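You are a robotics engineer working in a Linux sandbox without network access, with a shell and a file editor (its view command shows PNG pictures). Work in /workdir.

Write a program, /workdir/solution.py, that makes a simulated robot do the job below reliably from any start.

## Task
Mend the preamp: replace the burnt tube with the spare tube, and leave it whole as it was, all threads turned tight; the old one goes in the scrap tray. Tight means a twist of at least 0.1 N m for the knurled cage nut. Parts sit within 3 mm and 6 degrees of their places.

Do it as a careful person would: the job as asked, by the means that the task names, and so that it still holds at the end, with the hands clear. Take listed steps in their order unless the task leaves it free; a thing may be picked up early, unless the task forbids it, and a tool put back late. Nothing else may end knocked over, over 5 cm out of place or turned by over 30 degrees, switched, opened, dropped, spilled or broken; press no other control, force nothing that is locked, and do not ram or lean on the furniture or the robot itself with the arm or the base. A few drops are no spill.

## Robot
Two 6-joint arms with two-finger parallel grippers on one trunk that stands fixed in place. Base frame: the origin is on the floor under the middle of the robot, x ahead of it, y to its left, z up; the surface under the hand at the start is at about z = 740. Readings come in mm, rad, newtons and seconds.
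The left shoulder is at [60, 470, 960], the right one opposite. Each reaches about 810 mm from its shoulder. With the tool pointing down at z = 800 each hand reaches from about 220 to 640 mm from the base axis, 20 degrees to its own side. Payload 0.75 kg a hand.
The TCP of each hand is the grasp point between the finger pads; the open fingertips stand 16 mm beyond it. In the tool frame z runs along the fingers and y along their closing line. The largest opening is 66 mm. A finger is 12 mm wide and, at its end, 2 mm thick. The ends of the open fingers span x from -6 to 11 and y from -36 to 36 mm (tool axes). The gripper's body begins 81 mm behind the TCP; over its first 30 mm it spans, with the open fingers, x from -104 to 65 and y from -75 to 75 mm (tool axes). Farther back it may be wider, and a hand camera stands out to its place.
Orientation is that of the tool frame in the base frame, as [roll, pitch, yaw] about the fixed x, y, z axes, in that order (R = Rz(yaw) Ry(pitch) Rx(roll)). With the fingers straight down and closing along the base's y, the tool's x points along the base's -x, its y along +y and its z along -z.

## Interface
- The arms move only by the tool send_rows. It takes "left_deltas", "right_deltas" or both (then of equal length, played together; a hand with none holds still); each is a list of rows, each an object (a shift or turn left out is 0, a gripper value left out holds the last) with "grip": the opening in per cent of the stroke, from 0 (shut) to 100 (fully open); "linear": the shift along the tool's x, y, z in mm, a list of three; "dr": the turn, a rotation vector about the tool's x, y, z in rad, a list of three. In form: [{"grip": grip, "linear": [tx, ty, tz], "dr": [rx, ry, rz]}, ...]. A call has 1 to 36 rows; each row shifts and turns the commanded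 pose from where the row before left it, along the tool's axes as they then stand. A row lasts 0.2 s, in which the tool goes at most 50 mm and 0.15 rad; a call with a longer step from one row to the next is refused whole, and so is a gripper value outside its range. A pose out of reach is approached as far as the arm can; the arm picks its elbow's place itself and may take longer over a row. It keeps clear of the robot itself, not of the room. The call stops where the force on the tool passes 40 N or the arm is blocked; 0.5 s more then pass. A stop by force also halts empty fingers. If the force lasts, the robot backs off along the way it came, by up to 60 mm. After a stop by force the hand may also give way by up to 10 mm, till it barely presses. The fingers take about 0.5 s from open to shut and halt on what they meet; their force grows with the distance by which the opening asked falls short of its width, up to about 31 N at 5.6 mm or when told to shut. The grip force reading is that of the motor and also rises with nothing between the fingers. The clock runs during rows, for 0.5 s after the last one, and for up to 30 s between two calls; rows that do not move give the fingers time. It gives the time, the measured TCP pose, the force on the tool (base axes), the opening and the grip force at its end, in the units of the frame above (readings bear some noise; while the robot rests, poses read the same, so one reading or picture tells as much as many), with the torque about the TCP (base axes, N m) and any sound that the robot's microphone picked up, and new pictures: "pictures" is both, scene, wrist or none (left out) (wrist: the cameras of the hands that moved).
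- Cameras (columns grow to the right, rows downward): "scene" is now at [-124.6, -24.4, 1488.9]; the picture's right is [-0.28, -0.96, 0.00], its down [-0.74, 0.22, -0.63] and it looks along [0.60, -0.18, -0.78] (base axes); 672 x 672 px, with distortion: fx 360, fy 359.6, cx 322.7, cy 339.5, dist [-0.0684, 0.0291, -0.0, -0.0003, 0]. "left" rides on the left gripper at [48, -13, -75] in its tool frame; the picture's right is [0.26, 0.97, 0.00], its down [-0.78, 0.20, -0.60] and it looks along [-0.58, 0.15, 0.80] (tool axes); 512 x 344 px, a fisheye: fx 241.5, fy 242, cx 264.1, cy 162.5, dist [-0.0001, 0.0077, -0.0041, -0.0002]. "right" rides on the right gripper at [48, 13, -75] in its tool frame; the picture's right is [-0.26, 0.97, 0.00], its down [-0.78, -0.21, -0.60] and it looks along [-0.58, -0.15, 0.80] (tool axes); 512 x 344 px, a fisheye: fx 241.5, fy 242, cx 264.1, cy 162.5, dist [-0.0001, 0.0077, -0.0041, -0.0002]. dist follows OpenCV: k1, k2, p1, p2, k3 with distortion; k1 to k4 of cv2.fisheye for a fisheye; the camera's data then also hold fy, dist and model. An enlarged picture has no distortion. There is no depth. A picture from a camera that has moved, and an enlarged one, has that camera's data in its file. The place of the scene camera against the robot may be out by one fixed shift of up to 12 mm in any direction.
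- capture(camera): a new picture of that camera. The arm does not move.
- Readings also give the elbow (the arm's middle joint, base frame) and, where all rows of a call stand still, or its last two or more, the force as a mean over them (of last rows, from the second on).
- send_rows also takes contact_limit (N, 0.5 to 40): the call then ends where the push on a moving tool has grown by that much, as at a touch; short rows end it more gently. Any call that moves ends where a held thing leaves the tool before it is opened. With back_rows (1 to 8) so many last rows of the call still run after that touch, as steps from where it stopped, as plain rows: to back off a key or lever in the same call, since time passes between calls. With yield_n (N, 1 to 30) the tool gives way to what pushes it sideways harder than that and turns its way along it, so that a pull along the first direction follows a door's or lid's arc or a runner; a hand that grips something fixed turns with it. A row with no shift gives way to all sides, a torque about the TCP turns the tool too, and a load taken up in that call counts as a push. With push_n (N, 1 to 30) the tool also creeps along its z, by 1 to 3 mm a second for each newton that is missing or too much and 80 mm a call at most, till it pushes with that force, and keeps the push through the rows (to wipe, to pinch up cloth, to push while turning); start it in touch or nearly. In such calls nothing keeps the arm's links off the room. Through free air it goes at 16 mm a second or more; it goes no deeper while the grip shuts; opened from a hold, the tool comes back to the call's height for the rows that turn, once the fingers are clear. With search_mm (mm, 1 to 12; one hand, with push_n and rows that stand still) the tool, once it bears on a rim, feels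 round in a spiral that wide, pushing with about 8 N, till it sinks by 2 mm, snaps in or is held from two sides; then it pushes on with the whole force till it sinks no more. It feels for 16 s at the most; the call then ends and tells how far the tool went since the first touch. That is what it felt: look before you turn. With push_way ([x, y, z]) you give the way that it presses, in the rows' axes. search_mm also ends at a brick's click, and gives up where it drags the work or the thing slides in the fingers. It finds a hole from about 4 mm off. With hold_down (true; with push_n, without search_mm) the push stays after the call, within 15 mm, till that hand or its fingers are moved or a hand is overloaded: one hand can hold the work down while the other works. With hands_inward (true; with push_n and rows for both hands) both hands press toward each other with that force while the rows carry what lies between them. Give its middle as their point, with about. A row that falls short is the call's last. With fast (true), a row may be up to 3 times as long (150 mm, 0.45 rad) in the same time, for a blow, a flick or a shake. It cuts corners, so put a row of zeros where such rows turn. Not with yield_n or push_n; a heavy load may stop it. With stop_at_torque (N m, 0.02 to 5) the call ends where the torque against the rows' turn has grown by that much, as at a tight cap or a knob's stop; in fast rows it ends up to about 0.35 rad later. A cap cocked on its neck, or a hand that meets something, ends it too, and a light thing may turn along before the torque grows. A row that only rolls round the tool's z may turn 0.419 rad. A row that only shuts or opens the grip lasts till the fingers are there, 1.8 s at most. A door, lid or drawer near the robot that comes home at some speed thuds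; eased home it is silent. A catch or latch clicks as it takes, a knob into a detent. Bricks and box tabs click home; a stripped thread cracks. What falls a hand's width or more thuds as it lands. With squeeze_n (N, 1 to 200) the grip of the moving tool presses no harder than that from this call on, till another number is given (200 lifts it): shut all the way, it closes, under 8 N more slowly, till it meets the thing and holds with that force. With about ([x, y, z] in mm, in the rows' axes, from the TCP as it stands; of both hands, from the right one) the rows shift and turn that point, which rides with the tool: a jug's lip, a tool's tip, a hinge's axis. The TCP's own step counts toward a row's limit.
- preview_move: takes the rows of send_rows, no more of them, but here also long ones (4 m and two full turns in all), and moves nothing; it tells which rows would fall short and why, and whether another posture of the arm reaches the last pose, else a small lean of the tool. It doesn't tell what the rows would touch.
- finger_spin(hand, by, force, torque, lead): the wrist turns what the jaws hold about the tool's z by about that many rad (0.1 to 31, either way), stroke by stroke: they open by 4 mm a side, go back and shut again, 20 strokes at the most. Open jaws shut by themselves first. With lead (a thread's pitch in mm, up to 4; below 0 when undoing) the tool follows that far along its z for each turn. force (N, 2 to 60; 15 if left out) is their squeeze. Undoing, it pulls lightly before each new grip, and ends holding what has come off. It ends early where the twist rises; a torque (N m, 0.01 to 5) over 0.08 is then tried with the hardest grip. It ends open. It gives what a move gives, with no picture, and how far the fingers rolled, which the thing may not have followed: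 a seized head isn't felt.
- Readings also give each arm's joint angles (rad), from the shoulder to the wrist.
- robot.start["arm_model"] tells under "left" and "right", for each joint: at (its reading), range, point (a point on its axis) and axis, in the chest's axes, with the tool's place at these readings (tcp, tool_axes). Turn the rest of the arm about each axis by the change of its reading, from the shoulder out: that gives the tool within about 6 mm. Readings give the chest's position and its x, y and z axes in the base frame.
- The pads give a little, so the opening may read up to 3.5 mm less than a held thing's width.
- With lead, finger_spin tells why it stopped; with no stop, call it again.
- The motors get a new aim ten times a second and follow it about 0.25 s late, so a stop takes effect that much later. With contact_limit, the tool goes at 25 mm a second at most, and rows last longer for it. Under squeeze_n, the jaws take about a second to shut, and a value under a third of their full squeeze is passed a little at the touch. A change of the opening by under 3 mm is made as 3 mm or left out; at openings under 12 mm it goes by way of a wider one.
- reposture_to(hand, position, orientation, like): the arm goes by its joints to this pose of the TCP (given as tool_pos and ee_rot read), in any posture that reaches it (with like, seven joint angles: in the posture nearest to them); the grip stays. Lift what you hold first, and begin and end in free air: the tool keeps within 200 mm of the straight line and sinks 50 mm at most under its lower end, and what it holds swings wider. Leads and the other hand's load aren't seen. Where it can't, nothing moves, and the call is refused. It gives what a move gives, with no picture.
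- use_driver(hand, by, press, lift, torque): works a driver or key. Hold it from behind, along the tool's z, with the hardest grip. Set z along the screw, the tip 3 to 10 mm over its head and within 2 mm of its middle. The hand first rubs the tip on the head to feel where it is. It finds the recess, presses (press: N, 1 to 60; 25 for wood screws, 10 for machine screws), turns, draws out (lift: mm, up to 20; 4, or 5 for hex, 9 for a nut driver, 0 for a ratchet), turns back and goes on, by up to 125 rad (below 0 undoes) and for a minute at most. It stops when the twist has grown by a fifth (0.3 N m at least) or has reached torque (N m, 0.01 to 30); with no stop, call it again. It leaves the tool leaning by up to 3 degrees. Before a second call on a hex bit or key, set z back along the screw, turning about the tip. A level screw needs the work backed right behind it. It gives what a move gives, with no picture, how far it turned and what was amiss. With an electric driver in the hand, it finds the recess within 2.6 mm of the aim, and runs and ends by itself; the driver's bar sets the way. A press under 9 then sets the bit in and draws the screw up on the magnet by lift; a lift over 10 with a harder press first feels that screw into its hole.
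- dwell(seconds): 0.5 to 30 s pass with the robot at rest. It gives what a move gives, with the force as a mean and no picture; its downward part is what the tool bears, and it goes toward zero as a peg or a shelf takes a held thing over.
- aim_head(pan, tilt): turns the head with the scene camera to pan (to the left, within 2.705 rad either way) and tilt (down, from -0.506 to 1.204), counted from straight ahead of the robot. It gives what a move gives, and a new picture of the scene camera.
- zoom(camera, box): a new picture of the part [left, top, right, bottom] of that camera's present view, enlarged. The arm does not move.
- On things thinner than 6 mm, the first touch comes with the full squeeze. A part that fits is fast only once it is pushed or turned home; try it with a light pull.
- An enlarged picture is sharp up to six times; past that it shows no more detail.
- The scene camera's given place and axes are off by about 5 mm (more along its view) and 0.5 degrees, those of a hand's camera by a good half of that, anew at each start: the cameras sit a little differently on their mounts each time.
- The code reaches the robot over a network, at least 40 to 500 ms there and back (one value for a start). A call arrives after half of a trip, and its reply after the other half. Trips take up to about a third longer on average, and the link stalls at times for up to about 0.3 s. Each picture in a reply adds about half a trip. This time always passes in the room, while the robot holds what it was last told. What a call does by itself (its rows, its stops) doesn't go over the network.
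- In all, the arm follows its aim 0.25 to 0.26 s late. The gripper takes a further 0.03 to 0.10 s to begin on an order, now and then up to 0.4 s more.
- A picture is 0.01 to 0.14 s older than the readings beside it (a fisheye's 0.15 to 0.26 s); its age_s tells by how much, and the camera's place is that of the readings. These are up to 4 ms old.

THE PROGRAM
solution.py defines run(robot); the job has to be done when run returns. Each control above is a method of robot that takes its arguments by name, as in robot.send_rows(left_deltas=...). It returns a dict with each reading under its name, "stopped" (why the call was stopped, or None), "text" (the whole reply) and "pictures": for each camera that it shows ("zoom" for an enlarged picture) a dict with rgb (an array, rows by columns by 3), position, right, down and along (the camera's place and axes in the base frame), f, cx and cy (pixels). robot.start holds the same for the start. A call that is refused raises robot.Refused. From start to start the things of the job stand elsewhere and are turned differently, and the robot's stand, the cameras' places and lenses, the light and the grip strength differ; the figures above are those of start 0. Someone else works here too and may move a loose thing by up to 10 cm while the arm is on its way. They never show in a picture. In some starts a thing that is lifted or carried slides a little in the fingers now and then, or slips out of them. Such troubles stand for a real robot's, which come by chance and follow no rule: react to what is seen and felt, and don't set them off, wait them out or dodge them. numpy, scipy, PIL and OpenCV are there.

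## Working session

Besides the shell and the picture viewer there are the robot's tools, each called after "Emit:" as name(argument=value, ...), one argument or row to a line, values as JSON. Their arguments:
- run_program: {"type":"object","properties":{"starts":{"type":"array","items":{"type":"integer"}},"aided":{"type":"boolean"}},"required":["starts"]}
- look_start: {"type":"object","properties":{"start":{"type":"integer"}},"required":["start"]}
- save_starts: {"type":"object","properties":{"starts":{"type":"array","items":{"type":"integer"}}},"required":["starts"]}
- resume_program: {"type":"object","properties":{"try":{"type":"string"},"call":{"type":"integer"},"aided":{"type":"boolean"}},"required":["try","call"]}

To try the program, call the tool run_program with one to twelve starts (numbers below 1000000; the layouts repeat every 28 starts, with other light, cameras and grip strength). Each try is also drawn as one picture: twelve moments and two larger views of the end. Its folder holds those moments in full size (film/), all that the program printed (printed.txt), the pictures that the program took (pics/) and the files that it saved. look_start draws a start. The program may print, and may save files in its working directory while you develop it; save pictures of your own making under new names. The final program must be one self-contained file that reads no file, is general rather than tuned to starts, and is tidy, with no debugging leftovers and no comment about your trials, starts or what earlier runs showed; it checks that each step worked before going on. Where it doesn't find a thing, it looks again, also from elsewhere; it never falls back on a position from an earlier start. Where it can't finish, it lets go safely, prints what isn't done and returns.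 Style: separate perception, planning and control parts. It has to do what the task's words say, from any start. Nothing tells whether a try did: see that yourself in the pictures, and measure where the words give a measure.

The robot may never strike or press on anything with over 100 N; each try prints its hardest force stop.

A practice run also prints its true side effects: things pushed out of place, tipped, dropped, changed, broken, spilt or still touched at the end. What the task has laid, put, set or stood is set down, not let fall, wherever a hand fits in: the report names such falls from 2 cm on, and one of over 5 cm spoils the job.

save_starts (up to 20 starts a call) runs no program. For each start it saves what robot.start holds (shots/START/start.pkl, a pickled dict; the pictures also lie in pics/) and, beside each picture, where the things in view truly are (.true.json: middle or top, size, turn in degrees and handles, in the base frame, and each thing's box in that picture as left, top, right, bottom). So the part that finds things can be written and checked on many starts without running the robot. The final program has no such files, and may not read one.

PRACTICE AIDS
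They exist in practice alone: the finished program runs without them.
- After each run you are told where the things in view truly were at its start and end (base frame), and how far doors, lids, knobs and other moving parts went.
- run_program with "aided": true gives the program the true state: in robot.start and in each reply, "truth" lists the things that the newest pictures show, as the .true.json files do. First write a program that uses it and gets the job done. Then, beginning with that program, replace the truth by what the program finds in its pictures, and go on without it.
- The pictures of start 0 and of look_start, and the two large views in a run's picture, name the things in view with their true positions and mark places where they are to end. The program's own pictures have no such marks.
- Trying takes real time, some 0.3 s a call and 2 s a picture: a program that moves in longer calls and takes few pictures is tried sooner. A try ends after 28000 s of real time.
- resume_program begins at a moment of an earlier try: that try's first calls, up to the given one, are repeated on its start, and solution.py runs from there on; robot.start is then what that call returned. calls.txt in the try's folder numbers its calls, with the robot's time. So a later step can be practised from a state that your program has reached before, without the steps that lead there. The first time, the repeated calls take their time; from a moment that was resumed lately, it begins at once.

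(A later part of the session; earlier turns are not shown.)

View /workdir/pics/m.png

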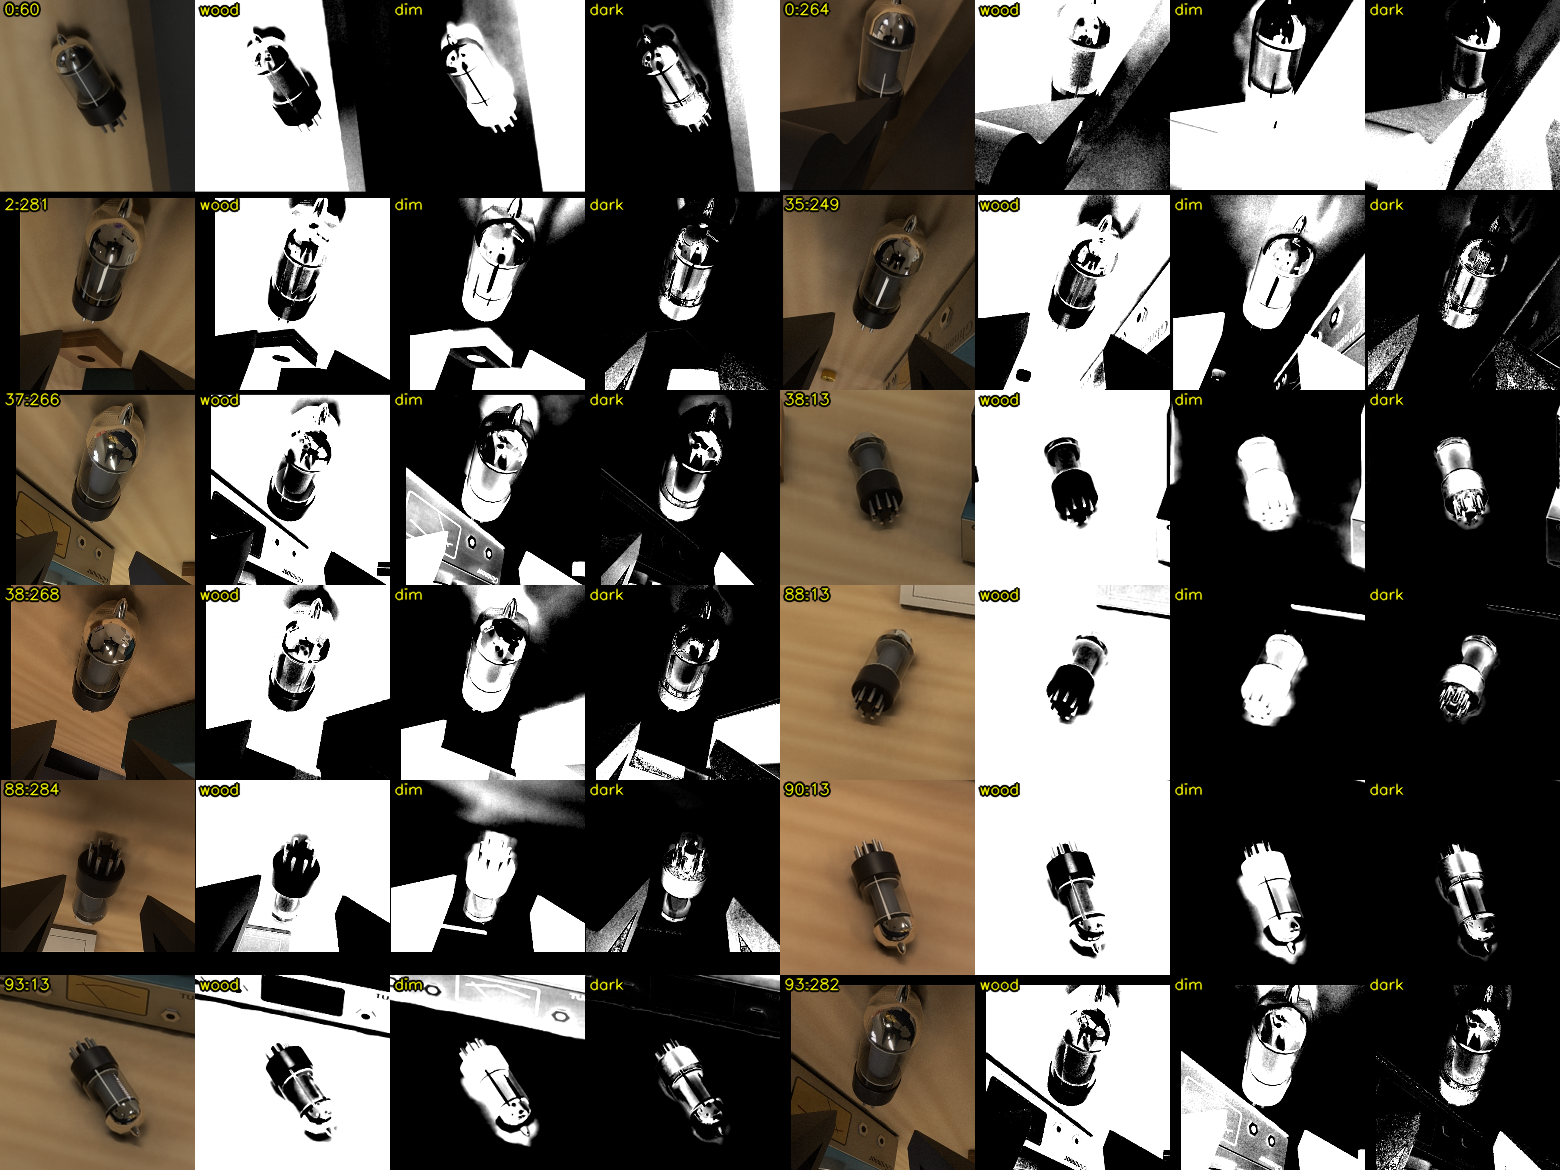

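```bash
cd /workdir; ls; wc -l src/*.py; cat solution.py
```

```text
__pycache__
bundle.py
c.sh
cams1.pkl
cams2.pkl
collect.py
dev.py
devrun.py
e1.py
e2.py
ed.py
f.py
inject.py
l.sh
lib0.py
mem.log
mont.py
o.txt
p1.py
pics
runs
shots
solution.py
src
src_v1
src_v2
src_v3
src_v4
src_v5
src_v6
start0
t1.py
t10.py
t11.py
t12.py
t13.py
t14.py
t15.py
t16.py
t17.py
t18.py
t19.py
t2.py
t20.py
t21.py
t22.py
t23.py
t24.py
t25.py
t26.py
t27.py
t28.py
t29.py
t3.py
t30.py
t31.py
t32.py
t33.py
t34.py
t35.py
t36.py
t37.py
t38.py
t39.py
t4.py
t40.py
t41.py
t42.py
t43.py
t44.py
t5.py
t6.py
t7.py
t8.py
t9.py
   117 src/a_geom.py
   387 src/ba_vision.py
   244 src/bb_parts.py
   169 src/bc_find.py
   102 src/bd_fallen.py
   160 src/c_kin.py
   292 src/cc_plan.py
   358 src/d_hand.py
   255 src/e_bench.py
   487 src/f_job.py
   139 src/g_job.py
  2710 total
import sys; sys.path.insert(0,'/workdir')
from devrun import *
def body(robot,w):
    h=w.hands[0]; L=[]
    def log(tag):
        r=w.link.reply
        L.append((tag,h.joints.copy(),h.aim.copy(),h.felt_aim(),h.force.copy(),h.torque.copy()))
        print(tag,'q',(1000*h.joints).round(1),'aim-q',(1000*(h.aim-h.joints)).round(1),'felt-aim',(1000*(h.felt_aim()-h.aim)).round(1),'F',h.force)
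    for e in (0.7,):
        q=np.array([0.86,0.55,e,0.02,1.6,0.0])
        h.drive(h.arc(h.joints,q,40),rest=3); log('arrive')
        h.drive([q+ROLL*0.4,q],rest=3); log('rolled')
        for variant in (0,1):
            aim=q.copy()
            for s in [1]*8+[-1]*16+[1]*8:
                aim=aim+STRETCH*0.005*s
                h.drive([aim],rest=3); log(f'v{variant} step {1000*(aim-q)[2]:.0f}')
                if variant: h.drive([aim+ROLL*0.8,aim],rest=3); log('      rolled')
        for k in range(4):
            h.drive([q+ROLL*a for a in np.linspace(0,2.7*(-1)**k,8)],rest=3); log('long')
            h.drive([q+ROLL*a for a in np.linspace(2.7*(-1)**k,0,8)],rest=3); log('back')
    pickle.dump(L,open('ik.pkl','wb'))
def run(robot): go(robot,None,body)
```

```bash
cd /workdir; cat src/a_geom.py src/ba_vision.py src/bb_parts.py
```

```text
import itertools

import cv2
import numpy as np
from scipy.ndimage import map_coordinates
from scipy.spatial import ConvexHull
from scipy.spatial.transform import Rotation


class Setback(Exception):
    """A step did not work."""


# ======================================================================
# Geometry helpers (mm, rad; poses are 4x4 matrices)
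# ======================================================================

X, Y, Z = np.eye(3)
DEG = np.pi / 180
DOWN = np.diag([-1.0, 1.0, -1.0])


def rot(vector):
    return Rotation.from_rotvec(np.array(vector, float)).as_matrix()


def rotvec(matrix):
    return Rotation.from_matrix(matrix).as_rotvec()


def from_axes(axes):
    """The exact rotation nearest to three axes that are given in rounded figures."""
    return Rotation.from_matrix(np.array(axes, float).T).as_matrix()


def pose(position=(0, 0, 0), rotation=np.eye(3)):
    result = np.eye(4)
    result[:3, :3] = rotation
    result[:3, 3] = position
    return result


def inv(frame):
    return pose(-frame[:3, :3].T @ frame[:3, 3], frame[:3, :3].T)


def carry(frame, points):
    return np.asarray(points, float) @ frame[:3, :3].T + frame[:3, 3]


def shifted(frame, shift):
    return pose(shift) @ frame


def twist_pose(twist, pivot):
    """The motion that turns by twist[3:] about pivot and shifts by twist[:3]."""
    turn = rot(twist[3:])
    return pose(pivot - turn @ pivot + twist[:3], turn)


def motions_about(pivot, shifts, turns):
    """twist_pose for many shifts and turns at once."""
    motions = np.tile(np.eye(4), (len(turns), 1, 1))
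    motions[:, :3, :3] = Rotation.from_rotvec(turns).as_matrix()
    motions[:, :3, 3] = pivot - motions[:, :3, :3] @ pivot + shifts
    return motions


def twist_between(start, end):
    return np.r_[end[:3, 3] - start[:3, 3], rotvec(end[:3, :3] @ start[:3, :3].T)]


def unit(vectors):
    vectors = np.asarray(vectors, float)
    return vectors / (np.linalg.norm(vectors, axis=-1, keepdims=True) + 1e-12)


def norm(vector):
    return float(np.linalg.norm(vector))


def wrap(angle, period=2 * np.pi):
    return (angle + period / 2) % period - period / 2


def ramp(values, zero, one):
    return np.clip((values - zero) / (one - zero), 0, 1)


def lattice(xs, ys, zs, spacing):
    """Points that fill a box, its faces included; each extent is a pair of limits or one number."""
    lines = [np.linspace(np.min(extent), np.max(extent), int(np.ceil(np.ptp(extent) / spacing)) + 1)
             for extent in (xs, ys, zs)]
    return np.stack(np.meshgrid(*lines, indexing="ij"), -1).reshape(-1, 3)


def angles(count):
    return np.linspace(-np.pi, np.pi, count, endpoint=False)


def circle(radius, z, x=0.0, y=0.0):
    around = angles(12)
    return np.c_[x + radius * np.cos(around), y + radius * np.sin(around), z + 0 * around]


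def yaw_of(frame):
    return float(np.arctan2(frame[1, 0], frame[0, 0]))


def flat(position, yaw):
    return pose(position, rot(Z * yaw))


def upright(position, yaw, pitch=0.0):
    """A tool pose that points down, turned by yaw and then leaned by pitch about its closing line."""
    return pose(position, rot(Z * yaw) @ DOWN @ rot(Y * pitch))


# ======================================================================
# Perception: cameras, solid models and edge fitting
# ======================================================================


class View:
    """One picture with its lens and its pose in the base frame."""

    def __init__(self, picture, finest=np.inf):
        """finest is the longest focal length (pixels) that is of use; a finer picture is scaled down to it."""
        scale = min(1.0, finest / picture["f"])
        self.rgb = cv2.resize(np.asarray(picture["rgb"]), None, fx=scale, fy=scale, interpolation=cv2.INTER_AREA)
        self.height, self.width = self.rgb.shape[:2]
        self.frame = pose(picture["position"], from_axes([picture["right"], picture["down"], picture["along"]]))
        self.focal = scale * np.array([picture["f"], picture.get("fy", picture["f"])])
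        self.centre = scale * (np.array([picture["cx"], picture["cy"]]) + 0.5) - 0.5
        self.fisheye = picture.get("model") == "fisheye"
        self.dist = np.zeros(5)
        given = np.asarray(picture.get("dist", []), float)
        self.dist[:len(given)] = given
        self.tones = cv2.GaussianBlur(np.sqrt(self.rgb.astype(np.float32) / 255), (0, 0), 0.7)

    @property
    def eye(self):
        return self.frame[:3, 3]

    def _gain(self, square):
        k = self.dist
        if self.fisheye:
            return 1 + square * (k[0] + square * (k[1] + square * (k[2] + square * k[3])))
        return 1 + square * (k[0] + square * (k[1] + square * k[4]))

    def _skew(self, plane):
        x, y = plane[..., 0], plane[..., 1]
        p, q = self.dist[2:4]
        square = x * x + y * y
        return np.stack([2 * p * x * y + q * (square + 2 * x * x),
                         2 * q * x * y + p * (square + 2 * y * y)], -1)

    def project(self, points):
        local = carry(inv(self.frame), points)
        if self.fisheye:
            radius = np.linalg.norm(local[..., :2], axis=-1, keepdims=True) + 1e-9
            angle = np.minimum(np.arctan2(radius, local[..., 2:]), 1.7)
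            plane = local[..., :2] / radius * angle * self._gain(angle ** 2)
        else:
            plane = np.clip(local[..., :2] / np.maximum(local[..., 2:], 1e-3), -4, 4)
            plane = plane * self._gain((plane ** 2).sum(-1, keepdims=True)) + self._skew(plane)
        return plane * self.focal + self.centre

    def rays(self, pixels):
        seen = (np.asarray(pixels, float) - self.centre) / self.focal
        plane = seen
        for _ in range(6):
            skew = 0 if self.fisheye else self._skew(plane)
            plane = (seen - skew) / self._gain((plane ** 2).sum(-1, keepdims=True))
        if self.fisheye:
            angle = np.linalg.norm(plane, axis=-1, keepdims=True) + 1e-9
            local = np.concatenate([plane / angle * np.sin(angle), np.cos(angle)], -1)
        else:
            local = unit(np.concatenate([plane, np.ones_like(plane[..., :1])], -1))
        return local @ self.frame[:3, :3].T

    def on_level(self, pixels, height):
        rays = self.rays(pixels)
        return self.eye + rays * (height - self.eye[2]) / rays[..., 2:]

    def shows(self, pixels, margin=4):
        pixels = np.asarray(pixels)
        inside = ((pixels > margin) & (pixels < np.array([self.width, self.height]) - 1 - margin)).all(-1)
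        if self.fisheye:
            inside &= np.linalg.norm(pixels - [self.width / 2, self.height / 2], axis=-1) < 0.48 * self.width
        return inside

    def box_round(self, points, margin, least):
        """A square of the picture, for enlarging, that holds the points; None where it would be too large."""
        pixels = self.project(points)
        low, high = pixels.min(0), pixels.max(0)
        half = max((high - low).max() / 2 + margin, least / 2)
        if half > 0.4 * self.height:
            return None
        middle = np.clip((low + high) / 2, half, np.array([self.width, self.height]) - half)
        return [int(edge) for edge in (*(middle - half), *(middle + half))]

    def sample(self, pixels, image=None):
        pixels = np.asarray(pixels, np.float32)
        return cv2.remap(self.tones if image is None else image, pixels[..., 0], pixels[..., 1],
                         cv2.INTER_LINEAR, borderMode=cv2.BORDER_REPLICATE)


def tone(red, green, blue):
    return np.sqrt(np.array([red, green, blue]) / 255)


UNKNOWN = np.full(3, np.nan)
SHINY = np.full(3, -1.0)


class Box:
    def __init__(self, xs, ys, zs, colour, fillet=0.0, weight=1.0):
        self.low, self.high = self.bounds = np.sort(np.array([xs, ys, zs], float)).T
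        self.colour, self.fillet, self.weight = colour, fillet, weight

    def hit(self, eye, rays):
        first, second = (self.low - eye) / rays, (self.high - eye) / rays
        near, far = np.minimum(first, second).max(1), np.maximum(first, second).min(1)
        return np.where((near < far) & (near > 0), near, np.inf)

    def distance(self, points):
        return _outside(np.maximum(self.low - points, points - self.high))

    def surface(self):
        points = lattice(*zip(self.low, self.high), 16)
        return points[self.distance(points) > -0.1]

    def edges(self, eye, spacing):
        low, high = self.low + self.fillet, self.high - self.fillet
        points, ways = [], []
        for axis in range(3):
            count = int((high[axis] - low[axis] - 2) / spacing) + 1
            steps = low[axis] + (high[axis] - low[axis]) * (np.arange(count) + 1) / (count + 1)
            for first in (low, high):
                for second in (low, high):
                    line = np.empty((count, 3))
                    line[:, axis] = steps
                    line[:, axis - 1], line[:, axis - 2] = first[axis - 1], second[axis - 2]
                    points.append(line)
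                    ways.append(np.tile(np.eye(3)[axis], (count, 1)))
        return _rounded(np.vstack(points), np.vstack(ways), eye, (low + high) / 2, self.fillet)


class Cylinder:
    """Upright in its part's frame."""

    def __init__(self, x, y, radius, zs, colour, fillet=0.0, weight=1.0):
        self.middle, self.radius, self.zs = np.array([x, y], float), radius, zs
        self.bounds = np.array([(x - radius, y - radius, zs[0]), (x + radius, y + radius, zs[1])])
        self.colour, self.fillet, self.weight = colour, fillet, weight

    def hit(self, eye, rays):
        offset = eye[:2] - self.middle
        a, b = (rays[:, :2] ** 2).sum(1) + 1e-12, rays[:, :2] @ offset
        square = b * b - a * (offset @ offset - self.radius ** 2)
        root = np.sqrt(np.maximum(square, 0))
        first, second = (self.zs[0] - eye[2]) / rays[:, 2], (self.zs[1] - eye[2]) / rays[:, 2]
        near = np.maximum((-b - root) / a, np.minimum(first, second))
        far = np.minimum((-b + root) / a, np.maximum(first, second))
        return np.where((square > 0) & (near < far) & (near > 0), near, np.inf)

    def distance(self, points):
        radial = np.linalg.norm(points[..., :2] - self.middle, axis=-1) - self.radius
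        return _outside(np.stack([radial, np.maximum(self.zs[0] - points[..., 2], points[..., 2] - self.zs[1])], -1))

    def surface(self):
        return np.vstack([circle(self.radius, z, *self.middle) for z in lattice(0, 0, self.zs, 18)[:, 2]])

    def edges(self, eye, spacing):
        radius, low, high = self.radius - self.fillet, self.zs[0] + self.fillet, self.zs[1] - self.fillet
        around = angles(max(10, int(8 * self.radius / spacing)))
        ring = np.c_[np.cos(around), np.sin(around), 0 * around]
        axis = np.r_[self.middle, 0]
        points = [axis + ring * radius + Z * level for level in (low, high)]
        ways = [np.cross(Z, ring)] * 2
        offset = eye[:2] - self.middle
        count = int((high - low) / spacing)
        if norm(offset) > 1.2 * self.radius and count:
            levels = low + (high - low) * (np.arange(count) + 0.5) / count
            for sign in (-1, 1):
                angle = np.arctan2(offset[1], offset[0]) + sign * np.arccos(self.radius / norm(offset))
                points.append(axis + radius * np.array([np.cos(angle), np.sin(angle), 0]) + np.outer(levels, Z))
                ways.append(np.tile(Z, (count, 1)))
        return _rounded(np.vstack(points), np.vstack(ways), eye, axis + Z * (low + high) / 2, self.fillet)


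class Dome:
    """A ball on its part's upright axis, of which the outline of the upper half shows."""

    fillet, weight = 0.0, 1.0

    def __init__(self, z, radius, colour):
        self.middle, self.radius, self.colour = Z * z, radius, colour

    def hit(self, eye, rays):
        along = rays @ (self.middle - eye)
        square = along ** 2 - norm(self.middle - eye) ** 2 + self.radius ** 2
        return np.where((square > 0) & (along > 0), along - np.sqrt(np.maximum(square, 0)), np.inf)

    def edges(self, eye, spacing):
        sight, sine = unit(eye - self.middle), self.radius / norm(eye - self.middle)
        around = Rotation.from_rotvec(np.outer(angles(int(7 * self.radius / spacing)), sight))
        outward = around.apply(unit(np.cross(sight, X + 0.3 * Y)))
        points = self.middle + self.radius * (sine * sight + np.sqrt(1 - sine ** 2) * outward)
        upper = points[:, 2] > self.middle[2] - 4
        return points[upper], np.cross(sight, outward)[upper], outward[upper]


class Hull:
    """A convex body; the ridges, pairs of corner numbers, are the edges that may be fitted."""

    fillet = 0.0

    def __init__(self, corners, colour=UNKNOWN, ridges=()):
        self.corners, self.colour, self.ridges = np.array(corners, float), colour, ridges
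        self.bounds, self.weight = self.corners, 1.0 if ridges else 0.0
        self.planes = np.unique(ConvexHull(self.corners).equations.round(6), axis=0)

    def hit(self, eye, rays):
        slope = rays @ self.planes[:, :3].T
        reach = -(self.planes[:, :3] @ eye + self.planes[:, 3]) / np.where(slope == 0, 1e-12, slope)
        near, far = np.where(slope < 0, reach, -np.inf).max(1), np.where(slope < 0, np.inf, reach).min(1)
        return np.where((near < far) & (far > 0), np.maximum(near, 0), np.inf)

    def distance(self, points):
        return (points @ self.planes[:, :3].T + self.planes[:, 3]).max(-1)

    def edges(self, eye, spacing):
        points, ways = [], []
        for ridge in self.ridges:
            start, end = self.corners[list(ridge)]
            count = int(norm(end - start) / spacing) + 1
            points.append(start + np.outer((np.arange(count) + 1) / (count + 1), end - start))
            ways.append(np.tile(unit(end - start), (count, 1)))
        return _rounded(np.vstack(points), np.vstack(ways), eye, self.corners.mean(0), 0.0)


def _outside(excess):
    """The signed distance from a body, given by how far points exceed it along each of its axes."""
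    return np.linalg.norm(np.maximum(excess, 0), axis=-1) + np.minimum(excess.max(-1), 0)


def _rounded(points, ways, eye, middle, fillet):
    """Edge points moved out to where a rounded edge shows its outline."""
    outward = unit(np.cross(ways, points - eye))
    outward *= np.sign(((points - middle) * outward).sum(1, keepdims=True) + 1e-9)
    return points + outward * fillet, ways, outward


def cast(eye, rays, scene):
    """Depth and nominal colour of what each ray meets; scene is a list of (solids, pose)."""
    depth, colour = np.full(len(rays), np.inf), np.tile(WOOD, (len(rays), 1))
    for solids, frame in scene:
        local_eye, local_rays = carry(inv(frame), eye), rays @ frame[:3, :3] + 1e-12
        for solid in solids:
            reach = solid.hit(local_eye, local_rays)
            nearer = reach < depth
            depth[nearer], colour[nearer] = reach[nearer], solid.colour
    return depth, colour


def visible_edges(view, bodies, others):
    """Points, directions, expected colour steps (zero: any step) and weights of the bodies' visible edges."""
< truncated lines 370-455 >
...oints + 0.01 * axis) - pixels) * across).sum(1) * 100
                          for axis in np.eye(3)], 1)
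        jacobian = np.c_[slope, np.cross(points - pivot - twist[:3], slope)]
        worth = 0.5 / (1 + len(points) / 120)
        step = np.zeros(6)
        for width in np.geomspace(0.6 * reach, max(0.7, 0.2 * reach), 8):
            miss = place - (jacobian @ step)[:, None]
            belief = strength * np.exp(-0.5 * (miss / width) ** 2)
            belief /= belief.sum(1, keepdims=True) + 0.15
            share = belief.sum(1)
            goal = (belief * place).sum(1) / (share + 1e-9)
            trust = worth * share * weight
            information = jacobian.T @ (jacobian * trust[:, None]) + prior
            step = np.linalg.solve(information, jacobian.T @ (trust * goal) - prior @ twist)
        twist = twist + step
    support = float(np.average((strength * (np.abs(miss) < 1.3)).max(1), weights=weight))
    return Fit(twist, pivot, np.linalg.inv(information), len(points), support)


def best_motion(view, bodies, others, motions, stride):
    """That one of many motions which lays the bodies' edges best on the picture, judged at a grain of stride pixels."""
    points, outward, _, steps, weight = visible_edges(view, bodies, others)
    if len(points) < 6:
        return np.eye(4)
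    chosen = slice(None, None, 1 + len(points) // 260)
    points, outward, steps, weight = points[chosen], outward[chosen], steps[chosen], weight[chosen]
    across = unit(view.project(points + 0.1 * outward) - view.project(points)) * stride
    soft, scores = cv2.GaussianBlur(view.tones, (0, 0), 0.5 * stride), []
    for batch in np.array_split(motions, 1 + len(motions) // 1000):
        pixels = view.project(points @ batch[:, :3, :3].transpose(0, 2, 1) + batch[:, None, :3, 3])
        response = agreement(view.sample(pixels + across, soft) - view.sample(pixels - across, soft), steps)
        scores.append((response ** 2 / (response ** 2 + 0.07 ** 2) * weight).sum(1))
    return motions[np.concatenate(scores).argmax()]


def search_picture(view, bodies, others, pivot, reach, rolls=(0.0,), stride=2.0):
    """The turn about the camera that lays the bodies best on the picture, within reach pixels."""
    sight = unit(pivot - view.eye)
    first = unit(np.cross(sight, view.frame[:3, 1]))
    aside = patch((-reach, reach), (-reach, reach), 0, stride) @ [first, np.cross(sight, first), sight] / view.focal[0]
    return best_motion(view, bodies, others, np.vstack([motions_about(view.eye, 0, aside) @ twist_pose(
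        np.r_[0, 0, 0, sight * roll], view.eye) for roll in rolls]), stride)


def search_level(view, bodies, others, pivot, reach, turn):
    """The level shift (within reach mm) and turn (within turn rad) that lay the bodies best on the picture."""
    step = max(1.2, reach / 12)
    shifts = patch((-reach, reach), (-reach, reach), 0, step)
    motions = [motions_about(pivot, shifts, np.tile(Z * yaw, (len(shifts), 1))) for yaw in lattice(0, 0, (-turn, turn), 0.045)[:, 2]]
    return best_motion(view, bodies, others, np.vstack(motions), max(1.5, 0.7 * step * view.focal[0] / norm(pivot - view.eye)))


# ======================================================================
# Perception: models of the things
# ======================================================================

WOOD, BLACK, TEAL, GREY = tone(225, 180, 125), tone(40, 37, 40), tone(50, 75, 85), tone(88, 82, 76)
RED, GOLD, SILVER, CREAM = tone(140, 58, 40), tone(190, 145, 40), tone(190, 180, 175), tone(140, 115, 85)
IVORY, BROWN, SCARLET, PAPER = tone(170, 155, 130), tone(160, 112, 68), tone(185, 48, 42), tone(200, 185, 165)
AMBER = tone(135, 85, 35)

TABLE = 740.0
POST_Y, SOCKET_YS, PITCH, THREAD = 88.0, (-47.0, 0.0, 47.0), 1.0, 6.0
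DECK, POST_TOP, TUBE_FOOT, BAR_FOOT, CAGE_FOOT, NUT_FOOT = 50.3, 143.0, 52.0, 123.0, 51.0, 135.0
NUT_HEIGHT, BAR_HEIGHT, CAGE_TOP, HANDLE_TOP, TUBE_HEIGHT, TRAY_FLOOR = 12.0, 9.0, 84.0, 100.5, 77.0, 4.0


def finger_solids(opening, colour=UNKNOWN, margin=0.0):
    """Both fingers in the tool frame, grown by margin."""
    solids = []
    for side in (-1, 1):
        wedge = np.array([(-1.1, 0, 15), (8.4, 0, 15), (-1.1, 2.4, 15), (8.4, 2.4, 15),
                          (-20.8, 5.4, -40), (19, 5.4, -40), (-20.8, 27.5, -40), (19, 27.5, -40)])
        wedge += margin * np.array([(x, y, z) for z in (1, 0) for y in (-1, 1) for x in (-1, 1)])
        root = np.array([(x, y, z) for y in (5, 29) for x, z in
                         ((17, -32), (25, -33), (30, -39), (30, -48), (22, -80), (-28, -80), (-28, -52), (-21, -38))],
                        float)
        for corners in (wedge, root):
            corners[:, 1] = side * (corners[:, 1] + opening / 2)
        solids += [Hull(wedge, colour, () if margin else ((0, 1), (0, 4), (3, 7))), Hull(root)]
    return solids


def patch(xs, ys, z, spacing=4.0):
    return lattice(xs, ys, z, spacing)


def border(xs, ys, z, spacing=4.0):
    return np.vstack([patch(x, ys, z, spacing) for x in xs] + [patch(xs, y, z, spacing) for y in ys])


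class Thing:
    """A thing with its model and its place in the frame of what bears it: the preamp, a hand, or the table.

    solids are what the cameras see and bulk is what the hands keep clear of. rest is its frame against
    the spot where it lies on the table. marks are level sets of points over that spot, each with the
    shade it shows. A turn by period about the upright leaves it looking the same, and each of its reversals
    much the same. berth is the room that is kept round it, and opening how wide the fingers come to it.

    A part of the preamp has a seat there: it is clear of the rest rise mm above it, begins to fit entry mm
    above it with its point at the height lead, and goes home under the presses (N). After a fall it may lie
    askew: its first guesses may then be out by play (rad), and when it is let go at one of the tilts in
    topples it drops flat.
    """

    solids, bulk, marks, rest, period, reversals = [], [], [], np.eye(4), 2 * np.pi, ()
    weight, berth, width, opening, squeeze = 0.0, 50.0, 0.0, 0.0, 30
    rise, entry, lead, presses = 45.0, 0.0, 0.0, ()
    fallen, tumbled, askew, on_edge, play, topples = False, False, False, False, 0.15, ()

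    def __init__(self, name, place=None, bearer=None):
        self.name, self.place, self.bearer = name, place, bearer
        self.seat, self.seated = None if bearer is None else place.copy(), bearer is not None
        self.doubt, self.last = 5.0, None
        corners = np.vstack([solid.bounds for solid in self.bulk])
        self.extent = Box(*zip(corners.min(0), corners.max(0)), UNKNOWN)

    @property
    def known(self):
        return self.place is not None and (not isinstance(self.bearer, Thing) or self.bearer.known)

    @property
    def frame(self):
        return self.place if self.bearer is None else self.bearer.frame @ self.place

    @property
    def body(self):
        return self.solids, self.frame

    @property
    def corners(self):
        return carry(self.frame, lattice(*zip(self.extent.low, self.extent.high), 1000))

    @property
    def centre(self):
        return self.extent.bounds.mean(0)

    @property
    def middle(self):
        return carry(self.frame, self.centre)

    @property
    def shade(self):
        return self.marks[0][0] if self.marks else None

    @property
    def surface(self):
        """Points on its bulk, in its own frame."""
        return np.unique(np.vstack([solid.surface() for solid in self.bulk]).round(2), axis=0)

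    @property
    def spot(self):
        return self.frame @ inv(self.rest)

    def put(self, frame):
        self.place = frame if self.bearer is None else inv(self.bearer.frame) @ frame

    def hand_to(self, bearer):
        frame = self.frame
        self.bearer = bearer
        self.put(frame)

    def lay(self, spot, level=TABLE):
        self.bearer, self.place = None, flat((*spot[:2, 3], level), yaw_of(spot)) @ self.rest

    def lose(self, fallen=False):
        self.last, self.bearer, self.place = self.frame, None, None
        self.fallen, self.seated, self.askew, self.on_edge = fallen, False, False, False
        self.tumbled |= fallen

    def turned(self, vector):
        """The motion, in its own frame, that turns it about its centre."""
        return twist_pose(np.r_[0, 0, 0, vector], self.centre)


class Preamp(Thing):
    """Without its loose parts; the origin lies on the table under the middle socket, x points to its back."""

    bulk = [Box((-39, 116), (-110, 110), (1, DECK), TEAL, 1.5),
            Box((60.9, 107.7), (7.2, 82.7), (40, 95.8), BLACK, 4),
            *(Cylinder(86, y, 12, (40, 90.3), SILVER, 2) for y in (-35.3, -75.2)),
            *(Cylinder(0, y, 4.8, (40, BAR_FOOT - 2), SHINY, weight=0.6) for y in (-POST_Y, POST_Y)),
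            *(Cylinder(0, y, 2.9, (BAR_FOOT - 2, POST_TOP - 2), SHINY, weight=0.6) for y in (-POST_Y, POST_Y))]
    solids = [*bulk, Box((-39.4, -39), (-109, 109), (2, DECK - 1), CREAM, weight=0),
              *(Cylinder(0, y, 17, (40, 62.3), IVORY) for y in SOCKET_YS)]
    marks = [("pale", np.vstack([circle(6, 90, 86, y) for y in (-35.3, -75.2)])),
             ("dark", patch((70, 102), (14, 76), 95)),
             ("teal", patch(-34, (-104, 104), DECK)),
             ("not dark", np.vstack([patch((-39, 0), y, 0) for y in (-124, 124)]))]
    closed_marks = [*marks, ("pale", patch((-2, 2), (-18, 18), CAGE_FOOT + HANDLE_TOP)),
                    ("dark", border((-22, 22), (-102, 102), NUT_FOOT))]


class Cage(Thing):
    ends = sorted([side * slot + edge for side in (-1, 1) for slot in (40, 54, 68) for edge in (-3.7, 3.7)] + [-106, 106])
    sheet = (CAGE_TOP - 1.5, CAGE_TOP)
    handle = Box((-6.5, 6.5), (-23, 23), (CAGE_TOP - 2, HANDLE_TOP), SILVER, 2)
    solids = [handle]
    for first in range(0, len(ends), 2):
        solids.append(Box((-17, 17), ends[first:first + 2], sheet, BLACK))
    for side in (-1, 1):
        solids += [Box((side * 17, side * 28), (-106, 106), sheet, BLACK),
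                   Box((-28, 28), (side * 103, side * 106), (0, sheet[0]), BLACK),
                   Box((side * 24, side * 27), (-103, 103), (2, sheet[0] - 1), UNKNOWN, weight=0)]
    bulk = [handle, Box((-28, 28), (-106, 106), (0, CAGE_TOP), BLACK)]
    marks = [("pale", patch((-2, 2), (-18, 18), HANDLE_TOP)), ("dark", border((-22, 22), (-100, 100), CAGE_TOP)),
             ("not dark", border((-42, 42), (-122, 122), CAGE_TOP))]
    period, weight, width, opening = np.pi, 2.8, 13.5, 30.0
    rise, entry, lead, presses, play = 105.0, 10.0, CAGE_TOP, (4, 6), 0.06


class Bar(Thing):
    bulk = [Box((-12.2, 12.2), (-98, 98), (0, BAR_HEIGHT), RED)]
    solids = [*bulk, *(Cylinder(0, y, radius, (BAR_HEIGHT - 0.1, BAR_HEIGHT + 0.05), BLACK, weight=0.6)
                       for y, radius in ((-POST_Y, 3.4), (POST_Y, 3.4), *((y, 5.0) for y in SOCKET_YS)))]
    marks = [("red", border((-8, 8), (-93, 93), BAR_HEIGHT)), ("not red", border((-24, 24), (-110, 110), BAR_HEIGHT))]
    period, weight, entry, presses, topples = np.pi, 0.5, 20.0, (2, 4), (-0.9,)

    @property
    def width(self):
        return 8.0 if self.on_edge else 23.0

    @property
    def opening(self):
        return self.width + 15


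class Nut(Thing):
    bulk = [Cylinder(0, 0, 9.7, (0, NUT_HEIGHT), GOLD, 0.7)]
    solids = [*bulk, Cylinder(0, 0, 2.6, (NUT_HEIGHT - 0.1, NUT_HEIGHT + 0.05), SHINY)]
    marks = [("gold", circle(6, NUT_HEIGHT)), ("not gold", circle(20, NUT_HEIGHT / 2))]
    period, weight, width, opening, squeeze = 0.0, 0.3, 18.2, 29.0, 200
    play, topples, wrong_way_up = 0.25, (-0.75, -0.55, -0.3, 0.3, 0.55, 0.75), False


class Tube(Thing):
    """The origin lies between the ends of the pins, z points to the tip."""

    solids = [Cylinder(0, 0, 7.5, (0, 11.5), UNKNOWN, weight=0), Cylinder(0, 0, 14.5, (11.5, 27), BLACK, 1),
              Cylinder(0, 0, 7.3, (31, 54), GREY, weight=0.7), Dome(58, 13.2, SHINY)]
    bulk = [Cylinder(0, 0, 9, (0, 12), BLACK), Cylinder(0, 0, 14, (12, 63), BLACK),
            Cylinder(0, 0, 9, (63, 70), BLACK), Cylinder(0, 0, 2.5, (70, TUBE_HEIGHT), BLACK)]
    rest = pose((-38.5, 0, 15.3), rot(Y * 92.5 * DEG))
    marks = [("dark", patch((-24, -14), (-11, 11), 14, 2.5)), ("dim", patch((-6, 14), (-4, 4), 14, 2.5)),
             ("not dark", np.vstack([patch((-2, 14), y, 14) for y in (-14, 14)])),
             ("wood", border((-50, 48), (-26, 26), 8))]
    reversals = flat(0 * X, np.pi), flat(-38.5 * X, np.pi)
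    weight, berth, width, opening, squeeze = 0.4, 110.0, 25.0, 36.0, 26
    entry, presses = 11.0, (4, 8, 11, 14)

    def see_as_burnt(self):
        """A burnt tube's glass is brown and its dome white."""
        self.name = "burnt tube"
        self.solids = [*Tube.solids[:2], Cylinder(0, 0, 13, (27, 59), AMBER), Tube.solids[3]]
        self.marks = [Tube.marks[0], ("gold", patch((-6, 14), (-8, 8), 14, 2.5)),
                      ("pale", patch((25, 30), (-5, 5), 16, 2.5)), Tube.marks[3]]


class Tray(Thing):
    bulk = [Box((-65, 65), (-45, 45), (0, TRAY_FLOOR), SCARLET),
            *(Box((side * 62, side * 65), (-45, 45), (0, 26), SCARLET) for side in (-1, 1)),
            *(Box((-65, 65), (side * 42, side * 45), (0, 26), SCARLET) for side in (-1, 1))]
    solids = [Hull([(x * (65 - taper), y * (45 - taper), z) for z, taper in ((0, 3), (26, 0))
                    for x, y in ((1, 1), (-1, 1), (-1, -1), (1, -1))], SCARLET,
                   [(first + side, first + (side + 1) % 4) for first in (0, 4) for side in range(4)])]
    marks = [("red", border((-60, 60), (-40, 40), 26)), ("red", patch((-40, 40), (-24, 24), 26, 8)),
             ("not red", border((-72, 72), (-52, 52), 26))]
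    period, berth = np.pi, 70.0


class Stand(Thing):
    bulk = [Box((-30, 30), (-30, 30), (0, 18), BROWN)]
    solids = [*bulk, Cylinder(0, 0, 10.5, (17.9, 18.05), tone(95, 62, 35))]
    marks = [("brown", border((-24, 24), (-24, 24), 18)), ("dim", circle(5, 18)),
             ("not brown", border((-42, 42), (-42, 42), 12)), ("wood", border((-46, 46), (-46, 46), 6))]
    period = np.pi / 2


class Leaflet(Thing):
    """The folded card behind the preamp; the origin is the middle of its front foot."""

    bulk = [Hull([(x, y, z) for y in (-210, 210) for x, z in ((0, 0), (193, 0), (125, 265), (135, 265))], PAPER)]
    solids = bulk
    marks = [("paper", patch(8, (-200, 200), 12)), ("not paper", patch(-14, (-200, 200), 0)),
             *(("paper", np.vstack([patch(z / 2, y, z) for y in (-203, 203)])) for z in (60, 140)),
             *(("not paper", np.vstack([patch(z / 2, y, z) for y in (-225, 225)])) for z in (30, 90))]


class Trunk(Thing):
    """The robot's own plate with the feet of its arms."""

    bulk = [Box((-300, 175), (-620, 620), (793, 834), UNKNOWN, weight=0),
            *(Cylinder(60, y, 105, (834, 925), UNKNOWN, weight=0) for y in (-470, 470))]
    solids = bulk
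```

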